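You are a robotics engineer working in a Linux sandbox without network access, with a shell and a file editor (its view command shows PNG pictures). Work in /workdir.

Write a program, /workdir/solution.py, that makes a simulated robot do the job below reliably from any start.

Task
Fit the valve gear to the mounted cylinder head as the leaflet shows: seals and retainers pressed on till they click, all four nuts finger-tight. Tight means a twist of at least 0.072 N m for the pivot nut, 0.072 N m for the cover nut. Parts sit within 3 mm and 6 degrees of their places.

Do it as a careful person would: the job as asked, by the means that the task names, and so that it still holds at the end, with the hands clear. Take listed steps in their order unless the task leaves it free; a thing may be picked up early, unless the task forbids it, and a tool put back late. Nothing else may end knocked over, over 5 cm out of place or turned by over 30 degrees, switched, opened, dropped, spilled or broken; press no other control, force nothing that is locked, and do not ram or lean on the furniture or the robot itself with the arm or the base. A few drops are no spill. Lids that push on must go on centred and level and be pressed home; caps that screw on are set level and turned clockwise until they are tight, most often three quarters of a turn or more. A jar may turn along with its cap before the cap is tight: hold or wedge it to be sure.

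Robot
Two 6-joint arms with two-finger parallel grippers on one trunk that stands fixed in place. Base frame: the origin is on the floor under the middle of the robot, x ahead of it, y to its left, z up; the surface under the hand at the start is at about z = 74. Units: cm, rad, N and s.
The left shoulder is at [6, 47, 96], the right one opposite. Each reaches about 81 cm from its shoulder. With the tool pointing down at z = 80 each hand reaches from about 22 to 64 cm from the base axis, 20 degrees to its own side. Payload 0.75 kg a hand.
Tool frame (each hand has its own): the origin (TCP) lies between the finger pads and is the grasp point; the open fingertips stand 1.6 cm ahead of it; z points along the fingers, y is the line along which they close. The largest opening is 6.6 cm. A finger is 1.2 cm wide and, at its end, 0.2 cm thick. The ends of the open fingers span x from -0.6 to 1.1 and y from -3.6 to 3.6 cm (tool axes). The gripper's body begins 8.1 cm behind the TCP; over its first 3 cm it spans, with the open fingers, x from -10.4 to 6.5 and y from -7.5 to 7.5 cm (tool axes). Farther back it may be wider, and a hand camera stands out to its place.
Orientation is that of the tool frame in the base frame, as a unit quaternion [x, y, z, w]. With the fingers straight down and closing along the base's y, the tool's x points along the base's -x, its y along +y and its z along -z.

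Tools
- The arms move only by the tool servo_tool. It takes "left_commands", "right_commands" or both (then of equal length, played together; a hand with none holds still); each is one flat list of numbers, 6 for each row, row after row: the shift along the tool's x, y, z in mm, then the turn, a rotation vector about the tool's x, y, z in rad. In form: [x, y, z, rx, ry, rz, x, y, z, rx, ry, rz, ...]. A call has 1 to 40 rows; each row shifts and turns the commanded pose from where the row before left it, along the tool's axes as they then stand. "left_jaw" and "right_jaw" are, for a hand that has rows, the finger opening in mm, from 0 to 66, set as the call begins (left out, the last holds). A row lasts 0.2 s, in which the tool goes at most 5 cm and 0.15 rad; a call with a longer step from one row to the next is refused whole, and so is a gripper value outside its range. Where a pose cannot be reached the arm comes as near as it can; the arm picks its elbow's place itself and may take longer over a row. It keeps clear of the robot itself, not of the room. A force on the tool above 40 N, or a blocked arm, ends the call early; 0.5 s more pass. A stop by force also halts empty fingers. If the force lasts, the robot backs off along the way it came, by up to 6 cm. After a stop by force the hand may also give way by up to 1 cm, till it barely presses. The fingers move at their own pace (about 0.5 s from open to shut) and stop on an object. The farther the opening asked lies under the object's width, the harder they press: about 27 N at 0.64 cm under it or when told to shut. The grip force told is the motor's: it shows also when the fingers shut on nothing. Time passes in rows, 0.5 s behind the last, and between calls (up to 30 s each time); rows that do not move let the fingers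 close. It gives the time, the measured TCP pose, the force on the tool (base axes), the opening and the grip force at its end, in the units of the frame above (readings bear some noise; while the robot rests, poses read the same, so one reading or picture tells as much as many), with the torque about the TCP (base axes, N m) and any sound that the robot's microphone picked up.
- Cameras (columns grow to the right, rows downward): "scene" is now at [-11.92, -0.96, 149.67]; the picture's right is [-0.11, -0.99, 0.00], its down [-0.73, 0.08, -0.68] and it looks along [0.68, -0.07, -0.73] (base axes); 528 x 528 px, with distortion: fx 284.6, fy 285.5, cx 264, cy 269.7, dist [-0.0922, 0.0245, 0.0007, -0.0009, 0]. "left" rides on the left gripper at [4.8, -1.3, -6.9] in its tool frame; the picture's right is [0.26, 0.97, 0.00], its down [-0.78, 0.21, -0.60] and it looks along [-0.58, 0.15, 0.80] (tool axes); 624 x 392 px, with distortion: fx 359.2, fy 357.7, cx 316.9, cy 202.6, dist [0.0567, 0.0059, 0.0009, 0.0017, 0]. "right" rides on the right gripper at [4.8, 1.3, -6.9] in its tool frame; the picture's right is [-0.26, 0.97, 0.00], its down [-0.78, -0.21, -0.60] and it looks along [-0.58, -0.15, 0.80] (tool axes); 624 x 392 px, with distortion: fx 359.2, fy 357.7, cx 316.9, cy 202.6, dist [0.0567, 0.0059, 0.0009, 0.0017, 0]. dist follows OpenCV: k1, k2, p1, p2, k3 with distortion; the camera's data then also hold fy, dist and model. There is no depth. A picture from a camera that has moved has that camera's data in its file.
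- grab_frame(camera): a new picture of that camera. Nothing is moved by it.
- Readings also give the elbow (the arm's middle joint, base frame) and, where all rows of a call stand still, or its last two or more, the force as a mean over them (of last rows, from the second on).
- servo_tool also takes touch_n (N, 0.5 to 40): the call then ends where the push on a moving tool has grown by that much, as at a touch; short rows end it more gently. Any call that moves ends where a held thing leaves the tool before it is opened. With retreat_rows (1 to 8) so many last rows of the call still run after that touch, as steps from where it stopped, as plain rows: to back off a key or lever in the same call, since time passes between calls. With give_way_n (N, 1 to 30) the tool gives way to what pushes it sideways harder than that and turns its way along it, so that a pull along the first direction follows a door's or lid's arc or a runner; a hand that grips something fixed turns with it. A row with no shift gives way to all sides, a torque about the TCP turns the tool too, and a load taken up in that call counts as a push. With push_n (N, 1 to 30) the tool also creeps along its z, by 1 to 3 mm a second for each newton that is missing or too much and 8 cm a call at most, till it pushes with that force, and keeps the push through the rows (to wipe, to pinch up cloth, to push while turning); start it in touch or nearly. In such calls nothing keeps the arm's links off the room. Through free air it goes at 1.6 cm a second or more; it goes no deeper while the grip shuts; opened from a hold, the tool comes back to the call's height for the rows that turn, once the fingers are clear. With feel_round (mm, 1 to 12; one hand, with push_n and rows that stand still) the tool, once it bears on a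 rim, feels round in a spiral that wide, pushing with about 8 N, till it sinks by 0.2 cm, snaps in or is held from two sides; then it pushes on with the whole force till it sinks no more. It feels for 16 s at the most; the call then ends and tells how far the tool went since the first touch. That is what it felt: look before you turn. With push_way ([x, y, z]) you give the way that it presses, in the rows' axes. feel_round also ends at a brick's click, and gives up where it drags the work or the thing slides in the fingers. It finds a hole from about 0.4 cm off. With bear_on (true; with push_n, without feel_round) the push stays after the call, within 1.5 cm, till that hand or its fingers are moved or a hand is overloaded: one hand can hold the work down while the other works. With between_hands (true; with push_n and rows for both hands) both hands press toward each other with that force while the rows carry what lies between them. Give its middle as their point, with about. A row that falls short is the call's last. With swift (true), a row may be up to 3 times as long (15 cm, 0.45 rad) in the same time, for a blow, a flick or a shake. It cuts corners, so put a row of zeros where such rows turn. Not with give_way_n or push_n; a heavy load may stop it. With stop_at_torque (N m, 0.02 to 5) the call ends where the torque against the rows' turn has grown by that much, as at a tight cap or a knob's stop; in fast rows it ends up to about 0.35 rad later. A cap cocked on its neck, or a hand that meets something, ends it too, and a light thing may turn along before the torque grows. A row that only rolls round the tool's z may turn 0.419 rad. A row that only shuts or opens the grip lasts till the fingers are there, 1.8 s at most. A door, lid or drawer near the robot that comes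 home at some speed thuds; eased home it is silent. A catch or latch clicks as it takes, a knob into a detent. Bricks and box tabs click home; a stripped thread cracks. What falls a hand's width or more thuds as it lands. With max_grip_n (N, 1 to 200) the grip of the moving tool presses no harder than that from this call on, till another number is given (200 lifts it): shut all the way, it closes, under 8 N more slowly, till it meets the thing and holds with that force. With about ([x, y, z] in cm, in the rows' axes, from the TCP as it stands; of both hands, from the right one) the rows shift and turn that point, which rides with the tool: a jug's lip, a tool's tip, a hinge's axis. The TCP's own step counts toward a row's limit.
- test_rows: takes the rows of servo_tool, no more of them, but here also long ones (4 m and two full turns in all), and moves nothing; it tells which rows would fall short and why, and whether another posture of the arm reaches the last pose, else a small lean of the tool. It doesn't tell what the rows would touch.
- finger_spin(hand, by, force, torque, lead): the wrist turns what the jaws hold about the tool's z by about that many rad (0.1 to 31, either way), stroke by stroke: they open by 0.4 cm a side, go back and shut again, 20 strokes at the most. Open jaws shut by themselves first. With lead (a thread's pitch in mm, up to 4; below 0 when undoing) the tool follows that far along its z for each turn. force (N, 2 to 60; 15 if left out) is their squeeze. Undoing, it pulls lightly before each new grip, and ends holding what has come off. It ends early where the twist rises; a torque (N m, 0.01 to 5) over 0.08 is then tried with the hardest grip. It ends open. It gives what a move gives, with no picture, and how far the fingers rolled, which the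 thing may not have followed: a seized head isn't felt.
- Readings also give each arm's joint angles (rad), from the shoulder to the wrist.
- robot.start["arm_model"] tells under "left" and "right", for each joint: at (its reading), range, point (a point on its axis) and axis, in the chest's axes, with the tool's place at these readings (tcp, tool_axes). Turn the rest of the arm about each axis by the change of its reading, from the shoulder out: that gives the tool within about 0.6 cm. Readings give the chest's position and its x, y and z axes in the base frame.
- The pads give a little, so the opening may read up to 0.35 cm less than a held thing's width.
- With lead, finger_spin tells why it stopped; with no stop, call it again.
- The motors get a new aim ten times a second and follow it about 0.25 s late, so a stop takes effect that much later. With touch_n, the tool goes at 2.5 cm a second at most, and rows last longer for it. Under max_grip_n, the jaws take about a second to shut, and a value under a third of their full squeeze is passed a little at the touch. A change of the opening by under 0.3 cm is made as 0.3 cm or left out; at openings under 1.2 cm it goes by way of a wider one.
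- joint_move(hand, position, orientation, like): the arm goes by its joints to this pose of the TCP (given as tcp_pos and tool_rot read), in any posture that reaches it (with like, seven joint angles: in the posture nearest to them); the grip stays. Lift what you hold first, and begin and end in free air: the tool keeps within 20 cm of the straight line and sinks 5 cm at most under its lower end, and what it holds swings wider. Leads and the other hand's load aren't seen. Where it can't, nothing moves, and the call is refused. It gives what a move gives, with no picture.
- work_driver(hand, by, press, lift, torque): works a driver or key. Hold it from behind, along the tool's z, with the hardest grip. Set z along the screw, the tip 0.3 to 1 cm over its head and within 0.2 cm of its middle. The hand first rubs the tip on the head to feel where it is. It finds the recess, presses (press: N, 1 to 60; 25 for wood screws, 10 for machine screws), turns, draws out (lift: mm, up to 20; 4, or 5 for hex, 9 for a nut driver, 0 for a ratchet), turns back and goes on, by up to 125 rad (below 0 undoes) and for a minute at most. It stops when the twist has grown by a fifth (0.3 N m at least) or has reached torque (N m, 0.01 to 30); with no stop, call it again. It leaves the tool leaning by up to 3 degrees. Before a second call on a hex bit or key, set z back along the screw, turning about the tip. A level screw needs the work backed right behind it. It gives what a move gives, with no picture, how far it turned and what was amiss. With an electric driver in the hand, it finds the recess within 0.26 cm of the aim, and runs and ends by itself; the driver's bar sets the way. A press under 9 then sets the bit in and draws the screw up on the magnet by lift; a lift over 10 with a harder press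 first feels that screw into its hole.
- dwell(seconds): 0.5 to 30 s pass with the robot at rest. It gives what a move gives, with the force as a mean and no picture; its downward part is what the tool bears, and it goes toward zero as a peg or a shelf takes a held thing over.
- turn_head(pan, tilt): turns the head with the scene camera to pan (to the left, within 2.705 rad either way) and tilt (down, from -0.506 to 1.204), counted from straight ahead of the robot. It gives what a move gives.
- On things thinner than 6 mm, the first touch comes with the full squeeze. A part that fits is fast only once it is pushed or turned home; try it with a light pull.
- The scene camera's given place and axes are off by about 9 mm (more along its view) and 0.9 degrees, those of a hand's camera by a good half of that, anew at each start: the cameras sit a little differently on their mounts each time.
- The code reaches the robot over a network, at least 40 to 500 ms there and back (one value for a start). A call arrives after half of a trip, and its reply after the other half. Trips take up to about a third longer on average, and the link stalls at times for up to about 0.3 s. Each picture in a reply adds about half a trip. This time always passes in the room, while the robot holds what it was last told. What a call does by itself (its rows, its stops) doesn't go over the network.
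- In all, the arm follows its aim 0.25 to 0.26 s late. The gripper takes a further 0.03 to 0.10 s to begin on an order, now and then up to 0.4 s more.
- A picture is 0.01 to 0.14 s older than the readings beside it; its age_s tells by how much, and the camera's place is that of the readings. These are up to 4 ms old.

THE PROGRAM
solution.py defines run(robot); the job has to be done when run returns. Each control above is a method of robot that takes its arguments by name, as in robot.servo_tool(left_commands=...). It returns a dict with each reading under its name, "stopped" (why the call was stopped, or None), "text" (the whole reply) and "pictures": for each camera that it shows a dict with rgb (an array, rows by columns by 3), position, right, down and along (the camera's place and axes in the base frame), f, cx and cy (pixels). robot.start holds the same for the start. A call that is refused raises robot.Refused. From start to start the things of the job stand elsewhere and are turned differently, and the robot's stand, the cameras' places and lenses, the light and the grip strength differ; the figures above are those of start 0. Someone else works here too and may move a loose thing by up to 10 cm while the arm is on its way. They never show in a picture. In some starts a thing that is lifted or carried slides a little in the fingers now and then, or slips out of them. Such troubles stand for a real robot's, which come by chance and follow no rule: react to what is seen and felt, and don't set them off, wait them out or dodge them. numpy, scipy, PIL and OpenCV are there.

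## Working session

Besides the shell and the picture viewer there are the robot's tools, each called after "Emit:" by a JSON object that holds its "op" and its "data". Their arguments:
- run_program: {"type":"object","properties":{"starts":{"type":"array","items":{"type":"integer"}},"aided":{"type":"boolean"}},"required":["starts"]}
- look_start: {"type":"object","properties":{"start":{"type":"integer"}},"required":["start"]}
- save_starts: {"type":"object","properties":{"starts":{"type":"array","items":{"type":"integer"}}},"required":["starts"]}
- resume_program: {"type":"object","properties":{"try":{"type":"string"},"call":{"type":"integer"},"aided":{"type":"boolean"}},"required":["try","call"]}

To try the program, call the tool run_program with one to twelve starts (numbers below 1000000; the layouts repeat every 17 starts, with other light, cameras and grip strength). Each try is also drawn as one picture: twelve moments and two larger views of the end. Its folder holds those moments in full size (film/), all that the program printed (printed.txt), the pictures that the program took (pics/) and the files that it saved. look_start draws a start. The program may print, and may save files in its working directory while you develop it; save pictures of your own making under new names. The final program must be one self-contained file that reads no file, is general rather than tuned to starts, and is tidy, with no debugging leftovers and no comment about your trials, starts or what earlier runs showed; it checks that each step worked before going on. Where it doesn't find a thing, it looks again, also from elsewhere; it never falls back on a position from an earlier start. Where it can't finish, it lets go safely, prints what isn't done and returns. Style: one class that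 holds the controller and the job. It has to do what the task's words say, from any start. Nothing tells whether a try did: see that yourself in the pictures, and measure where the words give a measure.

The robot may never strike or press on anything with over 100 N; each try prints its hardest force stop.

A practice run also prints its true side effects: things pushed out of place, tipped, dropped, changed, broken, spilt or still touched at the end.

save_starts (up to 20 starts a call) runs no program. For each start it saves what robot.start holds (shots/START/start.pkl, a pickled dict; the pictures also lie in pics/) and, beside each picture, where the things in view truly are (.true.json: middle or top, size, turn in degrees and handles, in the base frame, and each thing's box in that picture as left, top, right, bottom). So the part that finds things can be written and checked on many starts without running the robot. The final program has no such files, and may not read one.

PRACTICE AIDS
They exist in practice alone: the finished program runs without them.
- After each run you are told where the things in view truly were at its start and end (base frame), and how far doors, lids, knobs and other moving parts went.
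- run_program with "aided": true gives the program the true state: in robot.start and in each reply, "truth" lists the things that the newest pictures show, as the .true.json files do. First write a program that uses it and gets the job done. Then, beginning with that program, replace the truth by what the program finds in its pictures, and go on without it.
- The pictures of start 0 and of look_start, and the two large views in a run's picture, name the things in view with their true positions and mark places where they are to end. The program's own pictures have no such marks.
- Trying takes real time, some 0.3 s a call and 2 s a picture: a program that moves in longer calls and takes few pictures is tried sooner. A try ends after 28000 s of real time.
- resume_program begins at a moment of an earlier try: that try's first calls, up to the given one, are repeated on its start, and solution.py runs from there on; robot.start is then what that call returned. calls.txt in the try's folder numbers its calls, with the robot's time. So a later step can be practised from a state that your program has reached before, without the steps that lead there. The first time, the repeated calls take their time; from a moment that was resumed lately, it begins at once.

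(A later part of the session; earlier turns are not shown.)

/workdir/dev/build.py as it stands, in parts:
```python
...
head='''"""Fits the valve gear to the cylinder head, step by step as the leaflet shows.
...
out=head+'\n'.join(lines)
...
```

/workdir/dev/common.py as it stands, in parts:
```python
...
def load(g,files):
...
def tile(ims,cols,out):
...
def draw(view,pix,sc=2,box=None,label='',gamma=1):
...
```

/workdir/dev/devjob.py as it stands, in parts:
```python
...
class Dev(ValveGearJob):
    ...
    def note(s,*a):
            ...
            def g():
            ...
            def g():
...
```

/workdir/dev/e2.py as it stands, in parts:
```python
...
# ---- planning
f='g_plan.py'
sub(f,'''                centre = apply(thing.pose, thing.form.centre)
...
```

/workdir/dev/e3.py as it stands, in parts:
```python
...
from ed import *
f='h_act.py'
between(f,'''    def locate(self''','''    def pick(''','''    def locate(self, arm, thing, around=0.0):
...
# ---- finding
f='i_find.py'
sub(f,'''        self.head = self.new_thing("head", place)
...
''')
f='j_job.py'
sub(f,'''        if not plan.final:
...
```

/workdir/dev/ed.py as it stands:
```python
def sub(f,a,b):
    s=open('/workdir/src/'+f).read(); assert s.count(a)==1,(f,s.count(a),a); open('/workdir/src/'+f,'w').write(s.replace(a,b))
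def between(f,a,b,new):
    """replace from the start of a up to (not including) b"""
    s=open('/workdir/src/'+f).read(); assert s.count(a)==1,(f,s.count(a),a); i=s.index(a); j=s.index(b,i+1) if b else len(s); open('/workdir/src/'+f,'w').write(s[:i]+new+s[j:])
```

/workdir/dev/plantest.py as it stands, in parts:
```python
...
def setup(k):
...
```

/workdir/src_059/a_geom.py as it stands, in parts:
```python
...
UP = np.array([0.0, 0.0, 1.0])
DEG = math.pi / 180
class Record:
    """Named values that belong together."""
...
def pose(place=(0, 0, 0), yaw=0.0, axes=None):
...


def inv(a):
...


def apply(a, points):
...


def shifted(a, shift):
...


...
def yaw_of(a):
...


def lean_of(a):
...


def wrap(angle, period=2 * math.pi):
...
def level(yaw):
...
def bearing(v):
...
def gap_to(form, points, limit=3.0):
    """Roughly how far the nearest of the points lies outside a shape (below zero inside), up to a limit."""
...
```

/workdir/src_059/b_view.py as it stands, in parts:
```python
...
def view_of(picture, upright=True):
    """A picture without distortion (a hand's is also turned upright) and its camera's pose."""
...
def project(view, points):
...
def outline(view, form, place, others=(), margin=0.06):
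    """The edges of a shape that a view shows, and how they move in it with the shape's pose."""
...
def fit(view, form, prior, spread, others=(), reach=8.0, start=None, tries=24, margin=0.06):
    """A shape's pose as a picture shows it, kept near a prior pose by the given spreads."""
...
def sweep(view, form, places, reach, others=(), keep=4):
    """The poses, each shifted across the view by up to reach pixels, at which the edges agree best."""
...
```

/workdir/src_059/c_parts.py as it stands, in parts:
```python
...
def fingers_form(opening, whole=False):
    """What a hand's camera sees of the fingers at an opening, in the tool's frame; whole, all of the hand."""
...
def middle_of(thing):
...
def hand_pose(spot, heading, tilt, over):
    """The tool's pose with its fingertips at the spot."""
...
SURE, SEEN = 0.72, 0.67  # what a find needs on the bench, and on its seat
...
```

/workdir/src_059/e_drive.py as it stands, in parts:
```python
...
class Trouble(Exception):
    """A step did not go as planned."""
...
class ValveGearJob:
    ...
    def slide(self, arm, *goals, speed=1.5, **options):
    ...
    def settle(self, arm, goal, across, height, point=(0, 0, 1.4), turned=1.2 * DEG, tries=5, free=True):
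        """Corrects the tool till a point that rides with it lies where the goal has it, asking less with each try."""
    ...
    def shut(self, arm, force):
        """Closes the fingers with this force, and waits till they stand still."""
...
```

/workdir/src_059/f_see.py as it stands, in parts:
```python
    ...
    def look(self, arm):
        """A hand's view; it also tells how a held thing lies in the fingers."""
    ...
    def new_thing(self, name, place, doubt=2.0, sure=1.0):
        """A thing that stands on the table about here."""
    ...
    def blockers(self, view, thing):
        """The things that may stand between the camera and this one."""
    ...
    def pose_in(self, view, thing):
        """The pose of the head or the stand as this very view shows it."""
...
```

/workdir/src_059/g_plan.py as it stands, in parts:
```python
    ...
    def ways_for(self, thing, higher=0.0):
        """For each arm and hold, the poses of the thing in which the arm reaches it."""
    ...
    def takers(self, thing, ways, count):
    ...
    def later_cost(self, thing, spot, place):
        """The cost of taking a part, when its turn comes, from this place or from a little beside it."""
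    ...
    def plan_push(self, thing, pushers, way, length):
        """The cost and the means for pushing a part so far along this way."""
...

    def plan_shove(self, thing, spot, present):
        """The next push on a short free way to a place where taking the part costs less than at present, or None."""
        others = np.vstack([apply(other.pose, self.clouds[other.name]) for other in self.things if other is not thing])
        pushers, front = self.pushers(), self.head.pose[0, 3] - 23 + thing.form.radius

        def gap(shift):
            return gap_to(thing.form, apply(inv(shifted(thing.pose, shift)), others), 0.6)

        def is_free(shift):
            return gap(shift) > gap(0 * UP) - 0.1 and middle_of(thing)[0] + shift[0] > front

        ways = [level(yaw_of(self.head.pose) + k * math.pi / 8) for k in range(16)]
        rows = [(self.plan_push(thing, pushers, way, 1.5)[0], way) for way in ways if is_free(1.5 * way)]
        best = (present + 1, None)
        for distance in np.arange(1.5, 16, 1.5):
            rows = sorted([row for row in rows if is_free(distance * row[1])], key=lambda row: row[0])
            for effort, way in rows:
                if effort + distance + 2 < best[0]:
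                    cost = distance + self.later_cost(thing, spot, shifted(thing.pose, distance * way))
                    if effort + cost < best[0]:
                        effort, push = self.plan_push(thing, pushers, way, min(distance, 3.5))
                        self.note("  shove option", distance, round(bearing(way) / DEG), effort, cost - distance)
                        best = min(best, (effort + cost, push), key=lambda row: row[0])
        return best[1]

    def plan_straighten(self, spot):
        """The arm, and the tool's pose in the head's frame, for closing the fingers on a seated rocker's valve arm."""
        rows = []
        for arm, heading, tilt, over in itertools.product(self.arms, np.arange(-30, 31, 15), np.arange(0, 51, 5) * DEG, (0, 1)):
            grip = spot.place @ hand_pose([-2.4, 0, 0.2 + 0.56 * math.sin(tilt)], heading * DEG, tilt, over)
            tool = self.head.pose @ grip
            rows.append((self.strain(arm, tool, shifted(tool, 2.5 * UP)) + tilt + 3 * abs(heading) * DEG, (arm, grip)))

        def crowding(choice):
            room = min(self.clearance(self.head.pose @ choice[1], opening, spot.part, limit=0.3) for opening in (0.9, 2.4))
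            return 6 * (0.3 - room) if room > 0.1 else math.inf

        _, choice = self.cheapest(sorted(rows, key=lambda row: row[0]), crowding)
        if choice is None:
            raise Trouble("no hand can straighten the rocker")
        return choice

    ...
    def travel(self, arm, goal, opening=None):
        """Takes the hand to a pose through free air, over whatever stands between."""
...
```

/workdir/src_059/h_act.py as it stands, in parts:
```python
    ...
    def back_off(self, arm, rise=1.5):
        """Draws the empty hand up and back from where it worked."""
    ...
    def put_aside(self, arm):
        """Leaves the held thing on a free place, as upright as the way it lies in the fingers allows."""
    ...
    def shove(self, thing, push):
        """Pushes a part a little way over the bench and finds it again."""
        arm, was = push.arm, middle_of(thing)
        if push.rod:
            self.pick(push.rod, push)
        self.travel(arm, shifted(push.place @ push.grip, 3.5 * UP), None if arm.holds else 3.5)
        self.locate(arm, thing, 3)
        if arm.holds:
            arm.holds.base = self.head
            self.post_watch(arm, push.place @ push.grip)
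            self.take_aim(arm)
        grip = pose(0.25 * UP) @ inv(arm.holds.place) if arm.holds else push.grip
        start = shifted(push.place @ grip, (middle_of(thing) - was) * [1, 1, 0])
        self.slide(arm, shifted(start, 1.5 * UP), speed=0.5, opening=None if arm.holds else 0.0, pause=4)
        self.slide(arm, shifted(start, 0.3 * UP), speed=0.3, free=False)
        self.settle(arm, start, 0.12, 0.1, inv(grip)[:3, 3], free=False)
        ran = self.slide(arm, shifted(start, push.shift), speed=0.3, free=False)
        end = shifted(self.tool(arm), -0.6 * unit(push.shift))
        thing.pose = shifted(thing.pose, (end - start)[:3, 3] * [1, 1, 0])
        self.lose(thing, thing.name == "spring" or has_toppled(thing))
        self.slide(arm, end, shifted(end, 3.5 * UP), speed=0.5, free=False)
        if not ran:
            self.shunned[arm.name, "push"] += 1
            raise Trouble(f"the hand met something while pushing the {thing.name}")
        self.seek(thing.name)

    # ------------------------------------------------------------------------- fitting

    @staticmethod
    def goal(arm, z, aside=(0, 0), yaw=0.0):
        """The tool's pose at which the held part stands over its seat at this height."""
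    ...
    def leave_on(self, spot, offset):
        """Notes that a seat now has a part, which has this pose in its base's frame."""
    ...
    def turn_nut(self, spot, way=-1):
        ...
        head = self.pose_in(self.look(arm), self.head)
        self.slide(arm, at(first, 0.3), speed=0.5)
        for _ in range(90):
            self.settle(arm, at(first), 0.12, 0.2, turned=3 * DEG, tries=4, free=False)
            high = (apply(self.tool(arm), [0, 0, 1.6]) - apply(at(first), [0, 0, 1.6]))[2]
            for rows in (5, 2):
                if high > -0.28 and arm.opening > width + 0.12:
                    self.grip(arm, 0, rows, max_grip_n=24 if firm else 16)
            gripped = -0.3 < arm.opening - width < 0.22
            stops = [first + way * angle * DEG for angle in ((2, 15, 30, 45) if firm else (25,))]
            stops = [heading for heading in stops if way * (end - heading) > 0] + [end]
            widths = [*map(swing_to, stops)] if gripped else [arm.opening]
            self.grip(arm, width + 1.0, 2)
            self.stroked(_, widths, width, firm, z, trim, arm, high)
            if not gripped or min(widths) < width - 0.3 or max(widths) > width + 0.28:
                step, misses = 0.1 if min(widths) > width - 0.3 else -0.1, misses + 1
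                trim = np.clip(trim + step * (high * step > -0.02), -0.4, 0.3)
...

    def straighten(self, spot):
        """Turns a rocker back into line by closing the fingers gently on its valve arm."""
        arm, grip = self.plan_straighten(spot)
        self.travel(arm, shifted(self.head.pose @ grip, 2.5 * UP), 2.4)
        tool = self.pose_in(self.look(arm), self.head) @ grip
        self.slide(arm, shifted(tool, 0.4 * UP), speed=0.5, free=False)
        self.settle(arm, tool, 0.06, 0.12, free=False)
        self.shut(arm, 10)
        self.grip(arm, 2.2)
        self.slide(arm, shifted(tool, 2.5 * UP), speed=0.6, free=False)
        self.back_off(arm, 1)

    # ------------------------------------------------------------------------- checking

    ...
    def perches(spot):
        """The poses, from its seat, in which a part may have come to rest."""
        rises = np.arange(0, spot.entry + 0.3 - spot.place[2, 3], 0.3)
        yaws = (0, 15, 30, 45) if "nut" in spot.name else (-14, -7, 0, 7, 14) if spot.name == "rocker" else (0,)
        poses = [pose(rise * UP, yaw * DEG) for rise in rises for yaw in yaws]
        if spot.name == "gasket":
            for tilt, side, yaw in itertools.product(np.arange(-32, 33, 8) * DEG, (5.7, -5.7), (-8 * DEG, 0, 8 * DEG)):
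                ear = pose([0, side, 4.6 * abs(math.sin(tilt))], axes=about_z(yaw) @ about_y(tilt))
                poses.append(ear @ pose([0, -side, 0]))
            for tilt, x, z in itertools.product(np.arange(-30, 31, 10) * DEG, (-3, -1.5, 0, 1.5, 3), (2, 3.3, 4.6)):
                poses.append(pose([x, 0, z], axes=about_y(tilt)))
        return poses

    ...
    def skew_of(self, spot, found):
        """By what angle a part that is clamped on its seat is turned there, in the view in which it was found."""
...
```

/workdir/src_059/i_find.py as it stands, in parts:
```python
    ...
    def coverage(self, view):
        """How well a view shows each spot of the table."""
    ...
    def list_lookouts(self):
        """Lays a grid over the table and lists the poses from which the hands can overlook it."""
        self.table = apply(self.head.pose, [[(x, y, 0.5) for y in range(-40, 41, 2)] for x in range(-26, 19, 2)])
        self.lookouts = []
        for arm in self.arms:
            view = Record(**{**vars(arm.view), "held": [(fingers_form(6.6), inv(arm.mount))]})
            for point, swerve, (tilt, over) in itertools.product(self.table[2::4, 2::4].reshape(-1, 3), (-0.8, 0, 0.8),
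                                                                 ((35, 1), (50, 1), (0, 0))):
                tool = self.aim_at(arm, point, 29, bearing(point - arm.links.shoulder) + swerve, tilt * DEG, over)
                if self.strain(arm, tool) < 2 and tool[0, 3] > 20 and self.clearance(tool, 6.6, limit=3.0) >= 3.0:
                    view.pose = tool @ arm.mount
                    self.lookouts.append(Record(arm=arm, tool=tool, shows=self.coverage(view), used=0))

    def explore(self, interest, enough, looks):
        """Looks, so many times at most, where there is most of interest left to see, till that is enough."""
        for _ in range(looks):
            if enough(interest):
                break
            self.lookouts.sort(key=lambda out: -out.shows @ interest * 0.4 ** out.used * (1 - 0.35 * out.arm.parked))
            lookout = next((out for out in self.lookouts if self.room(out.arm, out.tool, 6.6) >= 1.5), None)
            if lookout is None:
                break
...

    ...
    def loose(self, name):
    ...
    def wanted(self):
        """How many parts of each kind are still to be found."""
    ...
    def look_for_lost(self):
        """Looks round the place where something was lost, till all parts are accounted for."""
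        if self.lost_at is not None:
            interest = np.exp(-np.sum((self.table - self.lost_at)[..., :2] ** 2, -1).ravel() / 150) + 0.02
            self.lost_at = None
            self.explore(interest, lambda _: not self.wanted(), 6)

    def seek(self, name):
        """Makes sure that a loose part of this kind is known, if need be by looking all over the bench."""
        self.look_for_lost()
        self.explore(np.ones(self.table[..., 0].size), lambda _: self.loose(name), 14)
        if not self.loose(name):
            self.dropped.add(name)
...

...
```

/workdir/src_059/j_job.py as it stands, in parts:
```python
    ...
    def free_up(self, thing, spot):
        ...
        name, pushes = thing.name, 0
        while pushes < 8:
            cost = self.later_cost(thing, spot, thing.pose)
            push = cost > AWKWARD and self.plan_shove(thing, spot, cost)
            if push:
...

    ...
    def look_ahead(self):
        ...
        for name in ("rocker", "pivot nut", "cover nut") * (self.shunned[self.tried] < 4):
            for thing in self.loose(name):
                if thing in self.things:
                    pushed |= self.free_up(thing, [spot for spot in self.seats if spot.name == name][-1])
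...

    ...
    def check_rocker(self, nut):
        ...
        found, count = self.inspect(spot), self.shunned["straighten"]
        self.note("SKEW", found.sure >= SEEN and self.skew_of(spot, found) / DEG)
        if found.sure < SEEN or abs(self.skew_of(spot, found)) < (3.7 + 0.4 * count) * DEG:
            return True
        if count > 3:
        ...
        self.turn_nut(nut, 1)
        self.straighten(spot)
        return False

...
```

```bash
cd /workdir; cat > /tmp/e1.py <<'EOF'
exec(open('/workdir/dev/ed.py').read())
sub('i_find.py','''            view = Record(**{**vars(arm.view), "held": [(fingers_form(6.6), inv(arm.mount))]})
            for point, swerve, (tilt''','''            views = [Record(**{**vars(arm.view), "held": [(fingers_form(opening), inv(arm.mount))]}) for opening in (6.6, 0.6)]
            for point, swerve, (tilt''')
sub('i_find.py','''                    view.pose = tool @ arm.mount
                    self.lookouts.append(Record(arm=arm, tool=tool, shows=self.coverage(view), used=0))
''','''                    views[0].pose = views[1].pose = tool @ arm.mount
                    self.lookouts.append(Record(arm=arm, tool=tool, shows=[*map(self.coverage, views)], used=0))
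''')
sub('i_find.py','''        """Lays a grid over the table and lists the poses from which the hands can overlook it."""''',
 '''        """Lays a grid over the table and lists the poses from which a hand, empty or loaded, can overlook it."""''')
sub('i_find.py','''            self.lookouts.sort(key=lambda out: -out.shows @ interest * 0.4 ** out.used * (1 - 0.35 * out.arm.parked))
''','''            self.lookouts.sort(key=lambda out: -out.shows[bool(out.arm.holds)] @ interest
                               * 0.4 ** out.used * (1 - 0.35 * out.arm.parked))
''')
sub('i_find.py','''            interest = np.exp(-np.sum((self.table - self.lost_at)[..., :2] ** 2, -1).ravel() / 150) + 0.02
            self.lost_at = None
''','''            squares = np.sum((self.table - self.lost_at)[..., :2] ** 2, -1).ravel()
            interest, self.lost_at = 10 * np.exp(-squares / 12) + np.exp(-squares / 150) + 0.02, None
''')
sub('i_find.py','''        """Makes sure that a loose part of this kind is known, if need be by looking all over the bench."""
        self.look_for_lost()
        self.explore(np.ones(self.table[..., 0].size), lambda _: self.loose(name), 14)
''','''        """Finds the loose parts of this kind, or at least one, if need be by looking all over the bench."""
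        self.look_for_lost()
        self.explore(np.ones(self.table[..., 0].size), lambda _: self.loose(name) and not self.wanted()[name], 14)
''')
between('g_plan.py','    def plan_shove(','    def plan_straighten(','''    def openness(self, thing, shift):
        """In what share of the ways that a part may turn a hand could take it, so far from where it lies."""
        things, self.things = self.things, [other for other in self.things if other is not thing]
        twins = [self.new_thing(thing.name, pose(thing.pose[:3, 3] + shift, yaw) @ pose(axes=thing.pose[:3, :3]))
                 for yaw in np.arange(0, 180, 36) * DEG]
        share = np.mean([bool(self.takers(twin, self.ways_for(twin), 1)) for twin in twins])
        self.things = things
        return share

    def plan_shove(self, thing, cost_at, limit, margin):
        """The next push on a short way, free by the margin, to a shift whose cost is low; None above the limit."""
        others = np.vstack([apply(other.pose, self.clouds[other.name]) for other in self.things if other is not thing])
        pushers, front = self.pushers(), self.head.pose[0, 3] - 23 + thing.form.radius

        def gap(shift):
            return gap_to(thing.form, apply(inv(shifted(thing.pose, shift)), others), margin + 0.1)

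        def is_free(shift):
            return gap(shift) > gap(0 * UP) - 0.1 and middle_of(thing)[0] + shift[0] > front

        ways = [level(yaw_of(self.head.pose) + k * math.pi / 8) for k in range(16)]
        rows = [(self.plan_push(thing, pushers, way, 1.5)[0], way) for way in ways if is_free(1.5 * way)]
        best = (limit, None)
        for distance in np.arange(1.5, 16, 1.5):
            rows = sorted([row for row in rows if is_free(distance * row[1])], key=lambda row: row[0])
            for effort, way in rows:
                if effort + distance + 2 < best[0]:
                    cost = distance + cost_at(distance * way)
                    if effort + cost < best[0]:
                        effort, push = self.plan_push(thing, pushers, way, min(distance, 3.5))
                        self.note("  shove option", distance, round(bearing(way) / DEG), effort, cost - distance)
                        best = min(best, (effort + cost, push), key=lambda row: row[0])
        return best[1]

    def next_push(self, thing, spot, present):
        """A push toward a place where a part is taken better than at present, or else may be once it has turned."""
        push = self.plan_shove(thing, lambda by: self.later_cost(thing, spot, shifted(thing.pose, by)), present + 1, 0.5)
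        if push or present < math.inf or (self.loaded() and not self.shunned["dead end"]):
            return push
        self.shunned["dead end"] += 1
        return self.plan_shove(thing, lambda by: 42 - 40 * self.openness(thing, by), 42, 0.05)

''')
sub('j_job.py','''        while pushes < 8:''','''        while pushes < 12:''')
sub('j_job.py','''self.plan_shove(thing, spot, cost)''','''self.next_push(thing, spot, cost)''')
sub('j_job.py','''            for thing in self.loose(name):
                if thing in self.things:''','''            self.seek(name)
            for thing in self.loose(name):
                if thing in self.things:''')
# nuts and rockers
sub('h_act.py','''arm.opening - width < 0.22''','''arm.opening - width < 0.18''')
sub('h_act.py','''        if spot.name == "gasket":
            for tilt, side, yaw''','''        if spot.name == "rocker":
            poses += [pose(yaw=side * yaw * DEG) for yaw in range(24, 90, 10) for side in (1, -1)]
        if spot.name == "gasket":
            for tilt, side, yaw''')
sub('g_plan.py','''    def plan_straighten(self, spot):
        """The arm, and the tool's pose in the head's frame, for closing the fingers on a seated rocker's valve arm."""''',
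'''    def plan_straighten(self, spot, yaw):
        """The arm, and the tool's pose in the head's frame, for gripping the valve arm of a rocker with this yaw."""''')
sub('g_plan.py','''grip = spot.place @ hand_pose([-2.4''','''grip = spot.place @ pose(yaw=yaw) @ hand_pose([-2.4''')
between('h_act.py','    def straighten(','    # ------------------------------------------------------------------------- checking','''    def straighten(self, spot, skew):
        """Turns a rocker back into line, step by step, by closing the fingers gently on its valve arm."""
        for yaw in np.linspace(skew, 0, int(abs(skew) / (13 * DEG)) + 2)[1:]:
            arm, grip = self.plan_straighten(spot, yaw)
            self.travel(arm, shifted(self.head.pose @ grip, 2.5 * UP), 2.4)
            tool = self.pose_in(self.look(arm), self.head) @ grip
            self.slide(arm, shifted(tool, 0.4 * UP), speed=0.5, free=False)
            self.settle(arm, tool, 0.06, 0.12, free=False)
            self.shut(arm, 10)
            self.grip(arm, 2.2)
            self.slide(arm, shifted(tool, 2.5 * UP), speed=0.6, free=False)
            self.back_off(arm, 1)

''')
sub('j_job.py','''        self.note("SKEW", found.sure >= SEEN and self.skew_of(spot, found) / DEG)
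        if found.sure < SEEN or abs(self.skew_of(spot, found)) < (3.7 + 0.4 * count) * DEG:
''','''        skew = self.skew_of(spot, found) if found.sure >= SEEN else 0.0
        self.note("SKEW", found.sure, skew / DEG)
        if abs(skew) < (3.7 + 0.4 * count) * DEG:
''')
sub('j_job.py','''self.straighten(spot)''','''self.straighten(spot, skew)''')
EOF
python3 /tmp/e1.py; cat > /tmp/s4.py <<'EOF'
import os; os.environ['OMP_NUM_THREADS']='1'; os.environ['OPENBLAS_NUM_THREADS']='1'
__name__='x'
exec(open('/workdir/dev/plantest.py').read())
k=int(sys.argv[1]); J=setup(k); spot=J.seats[10]
for s in J.seats[:7]:
    c=[t for t in J.things if t.name==s.name and t.seat is None]
    t=c[0] if c else J.new_thing(s.name,J.head.pose@s.place)
    if not c: J.things.append(t)
    t.pose=J.head.pose@s.place; t.seat=s; s.part=t; s.done=True; t.base=J.head; t.offset=s.place
r=max([t for t in J.things if t.name=='rocker'],key=lambda t:t.pose[0,3])
J.note=lambda *a:print(*a)
x,y,yaw={1:(60.3,22.2,-41),8:(62.2,6.5,89)}[k]
r.pose=pose([x,y,74],(yaw+90)*DEG)
t0=time.time(); J.list_lookouts(); print('lookouts',len(J.lookouts),time.time()-t0)
sq=np.sum((J.table-middle_of(r))[...,:2]**2,-1).ravel(); interest=10*np.exp(-sq/12)+np.exp(-sq/150)+.02
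for loaded in ('left','right',None):
    L=sorted(J.lookouts,key=lambda o:-o.shows[o.arm.name==loaded]@interest*(1 if o.arm.name==loaded else .65))
    print(loaded,[(o.arm.name[0],round(o.shows[o.arm.name==loaded]@interest),round(float(o.shows[o.arm.name==loaded][sq<9].mean()),1)) for o in L[:6]])
def show(p): print(p and (p.arm.name,p.shift.round(1),p.load is not None,180-lean_of(p.grip)/DEG,p.grip[2,0]>0))
t0=time.time(); p=J.plan_shove(r,lambda by:42-40*J.openness(r,by),42,.05); print(time.time()-t0); show(p)
EOF
timeout 280 python3 -u /tmp/s4.py 1 > /tmp/o1.txt 2>&1 & timeout 280 python3 -u /tmp/s4.py 8 > /tmp/o8.txt 2>&1; wait; cat /tmp/o1.txt /tmp/o8.txt
```

```text
lookouts 434 1.646435260772705
left [('l', 97, 0.8), ('l', 96, 1.0), ('l', 85, 0.9), ('l', 83, 0.6), ('l', 82, 0.6), ('l', 74, 0.6)]
right [('l', 138, 1.0), ('l', 135, 1.0), ('l', 130, 1.0), ('l', 126, 1.0), ('l', 124, 0.9), ('l', 120, 1.0)]
None [('l', 138, 1.0), ('l', 135, 1.0), ('l', 130, 1.0), ('l', 126, 1.0), ('l', 124, 0.9), ('l', 120, 1.0)]
  shove option 1.5 90 2.328496740648989 34.0
  shove option 1.5 0 2.3491460274872664 18.0
  shove option 3.0 68 2.5815218588538533 10.0
  shove option 6.0 90 2.328496740648989 2.0
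101.81727480888367
('left', array([0. , 4.1, 0. ]), True, 10.000000000000028, np.False_)
lookouts 441 1.5569591522216797
left [('l', 89, 0.7), ('l', 84, 0.8), ('l', 84, 0.8), ('l', 81, 0.7), ('l', 80, 0.6), ('l', 74, 0.6)]
right [('l', 151, 1.0), ('l', 139, 1.0), ('l', 137, 1.0), ('r', 82, 0.7), ('r', 82, 0.7), ('r', 79, 0.7)]
None [('l', 151, 1.0), ('l', 139, 1.0), ('l', 137, 1.0), ('l', 113, 0.8), ('l', 108, 0.7), ('l', 108, 0.8)]
  shove option 1.5 45 2.8188840649421527 26.0
  shove option 6.0 45 2.823732457573292 18.0
  shove option 9.0 90 3.269075712440257 10.0
  shove option 15.0 90 3.269075712440257 2.0
41.14221405982971
('left', array([0. , 4.1, 0. ]), True, 35.00000000000003, np.False_)
```

```bash
cd /workdir; cat > /tmp/e2.py <<'EOF'
exec(open('/workdir/dev/ed.py').read())
sub('h_act.py','''            raise Trouble(f"the hand met something while pushing the {thing.name}")
        self.seek(thing.name)
''','''            raise Trouble(f"the hand met something while pushing the {thing.name}")
        self.look_for_lost()
        if self.wanted()[thing.name] and arm.holds:
            self.put_aside(arm)
            self.lost_at = middle_of(thing)
        self.seek(thing.name)
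''')
EOF
python3 /tmp/e2.py; cat dev/common.py; grep -n "def view_of" -A22 src/b_view.py; cat runs/059_start173/pics/834_*.json; cat runs/059_start173/printed.txt | uniq -c; ls runs/059_start173/pics | sed 's/\..*//' | sort -u | awk -F_ '$1>640 && $1<1100' | tr '\n' ' '; grep -n "def search" -A22 src/f_see.py
```

```text
import sys,glob,pickle,json
import numpy as np
np.set_printoptions(precision=2,suppress=True,linewidth=200)
def load(g,files):
    for f in files: exec(compile(open('/workdir/src/'+f).read(),'/workdir/src/'+f,'exec'),g)
def shots_of(run): return pickle.load(open(glob.glob(f'/workdir/runs/{run}*')[0]+'/log.pkl','rb'))
def tile(ims,cols,out):
    import cv2
    H=max(i.shape[0] for i in ims);W=max(i.shape[1] for i in ims)
    ims=[cv2.copyMakeBorder(i,0,H-i.shape[0],0,W-i.shape[1],0) for i in ims]
    while len(ims)%cols: ims.append(ims[0]*0)
    cv2.imwrite(out,np.vstack([np.hstack(ims[i:i+cols]) for i in range(0,len(ims),cols)]))
def draw(view,pix,sc=2,box=None,label='',gamma=1):
    import cv2
    if box is None: box=(0,0,*view.size)
    x0,y0,x1,y1=[int(v) for v in box]; x0=max(x0,0);y0=max(y0,0)
    im=((view.rgb[y0:y1,x0:x1,::-1]/255)**gamma*255).astype(np.uint8); im=cv2.resize(im,None,fx=sc,fy=sc,interpolation=cv2.INTER_CUBIC)
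    cols=[(0,0,255),(0,200,0),(255,0,0),(255,0,255),(0,200,255)]
    for k,P in enumerate(pix):
        for u,v in P:
            a,b=int(round((u-x0+.5)*sc-.5)),int(round((v-y0+.5)*sc-.5))
            if 0<=a<im.shape[1]-1 and 0<=b<im.shape[0]-1: im[b:b+(2 if sc>2.5 else 1),a:a+(2 if sc>2.5 else 1)]=cols[k%5]
    cv2.putText(im,label,(4,14),0,.45,(0,255,255),1)
    return im
5:def view_of(picture, upright=True):
6-    """A picture without distortion (a hand's is also turned upright) and its camera's pose."""
7-    rgb = np.asarray(picture["rgb"])
8-    height, width = rgb.shape[:2]
9-    f, centre = float(picture["f"]), np.array([picture["cx"], picture["cy"]], float)
10-    lens = np.array([[f, 0, centre[0]], [0, picture.get("fy", f), centre[1]], [0, 0, 1]])
11-    plain = np.array([[f, 0, centre[0]], [0, f, centre[1]], [0, 0, 1]])
12-    maps = cv2.initUndistortRectifyMap(lens, np.array(picture.get("dist", np.zeros(5)), float), None, plain,
13-                                       (width, height), cv2.CV_32FC1)
14-    axes = Rotation.from_matrix(np.array([picture["right"], picture["down"], picture["along"]]).T).as_matrix()
15-    if upright:
16-        maps = [np.ascontiguousarray(m[::-1, ::-1]) for m in maps]
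17-        centre, axes = np.array([width - 1, height - 1]) - centre, axes * [-1, -1, 1]
18-    rgb = cv2.remap(rgb.astype(np.float32), *maps, cv2.INTER_CUBIC, borderMode=cv2.BORDER_REPLICATE).clip(0, 255)
19-    valid = (maps[0] > 2) & (maps[0] < width - 3) & (maps[1] > 2) & (maps[1] < height - 3)
20-    place = pose(picture["position"], axes=axes)
21-    return Record(f=f, centre=centre, size=np.array([width, height]), rgb=rgb, valid=valid, read=place, pose=place,
22-                  smooth=cv2.GaussianBlur(rgb, (0, 0), 0.6), held=[], slopes=None)
23-
24-
25-def project(view, points):
26-    local = apply(inv(view.pose), points)
27-    return local[..., :2] / np.maximum(local[..., 2:], 0.3) * view.f + view.centre
{"position": [42.83, 16.13, 98.87], "right": [0.4323, 0.9009, -0.0382], "down": [0.5279, -0.2185, 0.8207], "along": [0.731, -0.3749, -0.5701], "f": 359.2, "cx": 316.9, "cy": 202.6, "fy": 357.7, "dist": [0.0567, 0.0059, 0.0009, 0.0017, 0], "model": "radial", "age_s": 0.034}      1 the rocker has left the fingers; trying again
      1 the rocker is no longer where it was; trying again
      3 the gasket does not go on; trying again
      1 the gasket lies otherwise than it seemed from afar; trying again
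      1 the fingers missed the gasket; trying again
      1 the gasket lies otherwise than it seemed from afar; trying again
      1 the fingers missed the gasket; trying again
      1 the gasket lies otherwise than it seemed from afar; trying again
      1 the cover could not be fitted
      1 not done: cover, cover nut, cover nut
830_left 832_left 834_left 836_left 840_right 842_right 849_right 856_left 858_left 866_left 868_left 873_left 878_left 880_left 168:    def search(self, view, thing, cover):
169-        """The best fit of a thing's shape within its doubt."""
170-        ray = middle_of(thing) - view.pose[:3, 3]
171-        flat, size = np.eye(3) - np.outer(unit(ray), unit(ray)), thing.form.radius * view.f / norm(ray)
172-        across = math.sqrt(np.linalg.eigvalsh(flat @ cover[:3, :3] @ flat)[-1]) * view.f / norm(ray)
173-        depth = math.sqrt(unit(ray) @ cover[:3, :3] @ unit(ray))
174-        others, starts = self.blockers(view, thing), [thing.pose]
175-        if across > 4:
176-            shares = (0, -0.8, 0.8, -1.6, 1.6) if depth / norm(ray) * size > 2.5 else (0,)
177-            places = [shifted(thing.pose, unit(ray) * depth * share) for share in shares]
178-            starts = sweep(view, thing.form, places, min(2.5 * across + 4, 110), others)
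179-        fits = [fit(view, thing.form, thing.pose, cover, others, min(8.0, 3 + 2 * across), start) for start in starts]
180-        return max(fits, key=lambda f: f.score * min(f.length, 12) / 12 - 0.004 * f.surprise ** 2)
181-
182-    def sight(self, view, thing, least):
183-        """Looks for a thing where it is believed to be; a sighting corrects it and the arm's errors."""
184-        view.pose = self.tool(view.arm, view.q) @ view.arm.mount
185-        if thing.name == "stand":
186-            thing.form = stand_form([rod.offset[1, 3] for rod in self.things if rod.base is thing])
187-        cover = self.doubt_of(view, thing)
188-        found = self.search(view, thing, cover)
189-        if found.score < 0.85 * usual_score(thing.name, thing.pose) and found.length >= 8:
190-            wider = self.search(view, thing, cover + np.diag(np.repeat([0.1, 0], 3)))
```

```bash
cd /workdir; grep -n "def inspected" -A10 dev/devjob.py; ls runs/055*/ | grep -i pkl | sed 's/[0-9]\+//g' | sort | uniq -c; grep -n "def inspected" -B2 -A2 dev/*.py | head; cat > /tmp/s5.py <<'EOF'
import os; os.environ['OMP_NUM_THREADS']='1'
__name__='x'
exec(open('/workdir/dev/plantest.py').read())
J=setup(3)
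for s in J.seats[:13]:
    c=[t for t in J.things if t.name==s.name and t.seat is None]
    if c: J.things.remove(c[0])
    J.leave_on(s,s.place)
ims=[]
for n in ('834_left',):
    p=json.load(open(f'/workdir/runs/059_start173/pics/{n}.json')); p['rgb']=cv2.imread(f'/workdir/runs/059_start173/pics/{n}.png')[...,::-1]
    view=view_of(p); arm=J.arms[0]; view.arm=arm; view.held=[(fingers_form(6.6),inv(arm.mount))]
    places=[J.head.pose@pose([dx,0,0],a*DEG) for dx in(-1,0,1) for a in (-4,0,4)]
    f=max([fit(view,J.head.form,s,[1,1,1,.06,.06,.06],reach=8) for s in sweep(view,J.head.form,places,70,[])],key=lambda f:f.score); print('head',f.score)
    view.pose=J.head.pose@inv(f.pose)@view.pose; head=J.head.pose; P=[]
    for spot in J.seats[9:11]:
        thing=spot.part; others=J.blockers(view,thing)
        fits=[fit(view,thing.form,head@spot.place@perch,[0.1,0.1,0.15,0.05,0.05,0.1],others,reach=4,tries=8) for perch in J.perches(spot)]
        fits.sort(key=lambda f:-f.score); print([(round(f.score,2),round(f.length),round(yaw_of(inv(head)@f.pose)/DEG)) for f in fits[:6]], 'wide',[(round(f.score,2),round(f.length),round(yaw_of(f.pose)/DEG)) for f in fits if abs(yaw_of(f.pose))>.35][:3])
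        P.append(project(view,outline(view,thing.form,fits[0].pose,others).points) if hasattr(outline(view,thing.form,fits[0].pose,others),'points') else outline(view,thing.form,fits[0].pose,others).pixels)
    ims.append(draw(view,P,3,(150,60,480,300)))
tile(ims,1,'/tmp/m.png')
EOF
python3 /tmp/s5.py
```

```text
60:    def inspected(s,view,spot,head,fits,f):
61-        s.mark(view,spot.part,f); seat=max([g for g in fits if s.is_seated(spot,g.offset)],key=lambda g:g.sure,default=None); rest=max([g for g in fits if not s.is_seated(spot,g.offset)],key=lambda g:g.sure,default=None)
62-        s.note('INSPECT v%d'%view.id,spot.name,'score %.2f sure %.2f len %d'%(f.score,f.sure,f.length),'seat %.2f other %.2f'%(seat.sure if seat else 0,rest.sure if rest else 0),f.offset[:3,3],'yaw %.0f tilt %.0f'%(np.degrees(yaw_of(f.offset)),np.degrees(lean_of(f.offset))),s.is_seated(spot,f.offset),s.true_near(spot.name,s.head.pose@spot.place))
63-    def show_plan(s,p,thing):
64-        over=p.hold.place[2,0]>0; hd=lambda P:round(np.degrees(bearing((P@p.hold.place)[:3,0]*(1 if over else -1))))
65-        s.note('PLAN',thing.name,thing.pose[:2,3],'%s t%d %s c%.1f at%s h%d>%d'%(p.arm.name,round(180-lean_of(p.hold.place)/DEG),'AB'[int(over)]+' skew'*(p.hold.span>p.hold.width),p.cost,apply(p.hold.place,[0,0,1.6])[:2].round(1),hd(p.start),0 if p.end is None else hd(p.end)),'' if p.final else 'RIGHT' if p.end is None else 'STAGE %s'%p.end[:2,3])
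66-    def install(s,spot):
67-        if spot.done: return
68-        s.save('%02d'%[id(x) for x in s.seats].index(id(spot))); super().install(spot); s.note('DONE',spot.name,s.true_near(spot.name,s.head.pose@spot.place))
69-    def glide(s,arm,path,speed=4.0,free=True,push=None,pause=0,**o):
70-        q0,a0,t0,lag=arm.q.copy(),arm.aim.copy(),s.reply['clock'],arm.lag.copy(); r=super().glide(arm,path,speed,free,push,pause,**o)
    204 ck_.pkl
     40 ck_t.pkl
     12 moves.pkl
   2431 v.pkl
dev/devjob.py-58-        t=min(c,key=lambda t:norm(t['centre'][:2]-place[:2,3])); p=from_truth(t)[1]
dev/devjob.py-59-        return 'TRUE %s yaw %d tilt %d'%((p[:3,3]-s.head0).round(2),np.degrees(yaw_of(p)),t['tilt'])
dev/devjob.py:60:    def inspected(s,view,spot,head,fits,f):
dev/devjob.py-61-        s.mark(view,spot.part,f); seat=max([g for g in fits if s.is_seated(spot,g.offset)],key=lambda g:g.sure,default=None); rest=max([g for g in fits if not s.is_seated(spot,g.offset)],key=lambda g:g.sure,default=None)
dev/devjob.py-62-        s.note('INSPECT v%d'%view.id,spot.name,'score %.2f sure %.2f len %d'%(f.score,f.sure,f.length),'seat %.2f other %.2f'%(seat.sure if seat else 0,rest.sure if rest else 0),f.offset[:3,3],'yaw %.0f tilt %.0f'%(np.degrees(yaw_of(f.offset)),np.degrees(lean_of(f.offset))),s.is_seated(spot,f.offset),s.true_near(spot.name,s.head.pose@spot.place))
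head 0.6552536033094573
[(0.84, 89, -64), (0.53, 96, -71), (0.5, 85, -57), (0.47, 90, -79), (0.47, 91, 90), (0.46, 90, 57)] wide [(0.84, 89, -64), (0.53, 96, -71), (0.5, 85, -57)]
[(0.81, 82, -1), (0.81, 82, -1), (0.81, 82, -1), (0.55, 60, -42), (0.52, 84, 4), (0.51, 86, 65)] wide [(0.55, 60, -42), (0.51, 86, 65), (0.49, 69, -57)]
```

View /tmp/m.png

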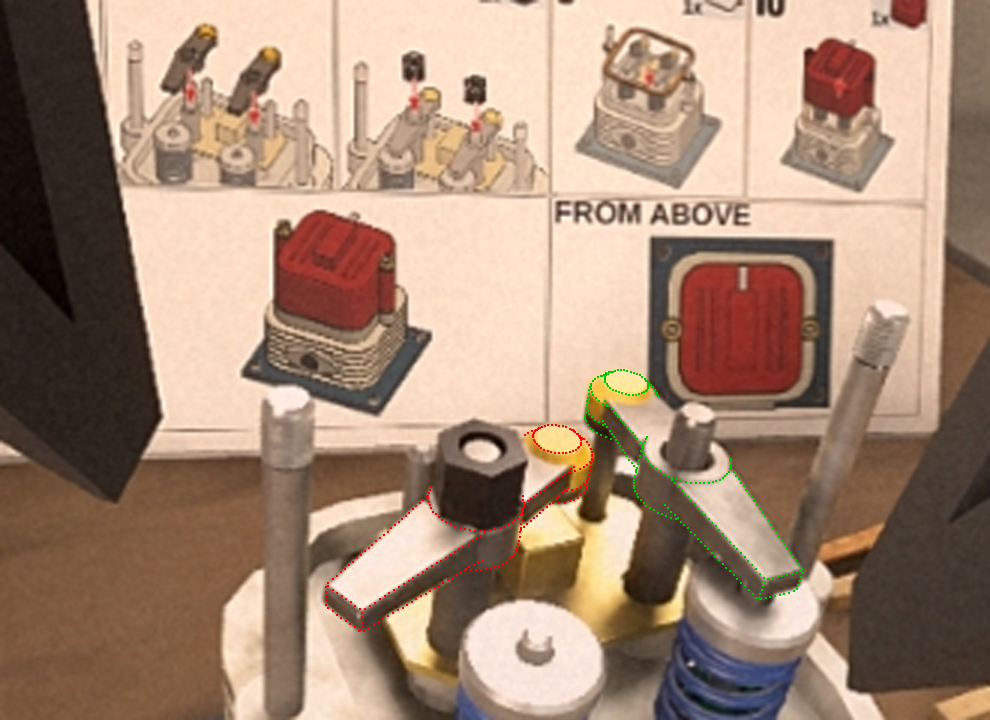

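```bash
cd /workdir; python3 - <<'EOF'
exec(open('/workdir/dev/ed.py').read())
sub('h_act.py','range(24, 90, 10)','range(20, 90, 6)')
EOF
cat > /tmp/s6.py <<'EOF'
import os; os.environ['OMP_NUM_THREADS']='1'; os.environ['OPENBLAS_NUM_THREADS']='1'
__name__='x'
exec(open('/workdir/dev/plantest.py').read())
for k in map(int,sys.argv[1:]):
  J=setup(k)
  for s in J.seats[:13]:
    c=[t for t in J.things if t.name==s.name and t.seat is None]
    if c: J.things.remove(c[0])
    J.leave_on(s,s.place)
  for spot in J.seats[9:11]:
    out=[]
    for yaw in (-52,-39,-26,-13,0):
        try: a,g=J.plan_straighten(spot,yaw*DEG); out.append('%s t%d h%d'%(a.name[0],round(180-lean_of(g)/DEG),round(wrap(bearing(g[:3,1])-math.pi/2-yaw*DEG,math.pi)/DEG)))
        except Trouble: out.append('--')
    print(k,spot.place[1,3],out,flush=True)
EOF
timeout 250 python3 -u /tmp/s6.py 3 1 0 > /tmp/o1.txt 2>&1 & timeout 250 python3 -u /tmp/s6.py 8 14 9 > /tmp/o8.txt 2>&1; wait; cat /tmp/o1.txt /tmp/o8.txt; grep -n "def stroke_pose" -A10 src/*.py; grep -h "stroke" runs/055*/log.txt | head -5; grep -n "def stroked" -A6 dev/devjob.py
```

```text
3 2.2 ['l t45 h30', 'l t30 h15', 'l t25 h0', 'l t10 h0', 'l t15 h0']
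3 -2.2 ['l t20 h15', 'l t20 h0', 'l t20 h0', 'l t20 h0', 'l t25 h0']
1 2.2 ['--', 'l t30 h15', 'l t25 h0', 'l t0 h0', 'l t0 h0']
1 -2.2 ['l t0 h-30', 'l t15 h0', 'l t15 h0', 'l t0 h0', 'l t0 h0']
0 2.2 ['l t45 h30', 'l t30 h15', 'l t25 h0', 'l t15 h0', 'r t15 h0']
0 -2.2 ['l t25 h15', 'l t20 h0', 'r t10 h0', 'r t0 h0', 'r t0 h0']
8 2.2 ['l t45 h30', 'l t30 h15', 'l t25 h0', 'l t10 h0', 'l t15 h0']
8 -2.2 ['l t20 h15', 'l t15 h0', 'l t20 h0', 'l t20 h0', 'r t25 h0']
14 2.2 ['r t50 h30', 'r t50 h0', 'r t25 h0', 'r t0 h0', 'r t0 h0']
14 -2.2 ['r t0 h-30', 'r t15 h0', 'r t10 h0', 'r t0 h0', 'r t0 h0']
9 2.2 ['l t45 h30', 'l t30 h15', 'l t30 h0', 'l t35 h0', 'r t35 h0']
9 -2.2 ['--', 'l t35 h0', 'l t40 h0', 'r t30 h0', 'r t25 h0']
src/c_parts.py:200:def stroke_pose(spot, head, z, heading, tilt, over):
src/c_parts.py-201-    """The tool's pose for turning a nut that stands at z: low on its flats, yet clear of what lies under them."""
src/c_parts.py-202-    floor = spot.place[2, 3] + 0.1 if spot.name == "pivot nut" else z
src/c_parts.py-203-    middle = apply(head, [*spot.place[:2, 3], max(z + 0.2, floor + 0.42 + 0.35 * math.sin(tilt))])
src/c_parts.py-204-    return hand_pose(middle + 0.56 * math.sin(tilt) * level(heading), heading, tilt, over)
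src/c_parts.py-205-
src/c_parts.py-206-
src/c_parts.py-207-def seat(name, base, x, y, z, gates, leave, sway=0.0):
src/c_parts.py-208-    """A part's place on a base, the heights at which it meets a stud's tip, a step or a hole, and where to let go.
src/c_parts.py-209-
src/c_parts.py-210-    Where the camera cannot line the part up well, the hand sways by so much on the way down.
1574 #637    stroke 0 [1.36 1.33] 13.66 0.0 [6.7 4.8 1.5]
1650 #673    stroke 6 [1.33 1.33] 13.41 0.0 [-0.3  0.1 -0.6]
1721 #705    stroke 12 [1.33 1.33] 13.16 0.0 [-1.8 -0.1 -0.5]
1796 #739    stroke 18 [1.51 1.36] 13.05 0.0 [-3.1 -2.3 -1.1]
1812 #749    stroke 19 [1.36 1.45 1.51 1.45 1.33] 13.05 0.0 [ 0.   1.1 -0.9]
37:    def stroked(s,stroke,widths,width,doubtful,z,trim,arm,high):
38-        if doubtful or max(widths)>width+.03 or min(widths)<width-.3 or stroke%6==0: s.note('   stroke',stroke,np.array(widths),z,trim,'high',high,arm.force)
39-    def tag(s,v):
40-        if not hasattr(v,'id'): s.npic+=1; v.id=s.npic; v.marks=[]; v.label=''; s.dump(v)
41-    def in_hand(s,v): s.tag(v); return super().in_hand(v)
42-    def look(s,arm):
43-        v=super().look(arm); r=s.robot.last; s.tag(v)
```

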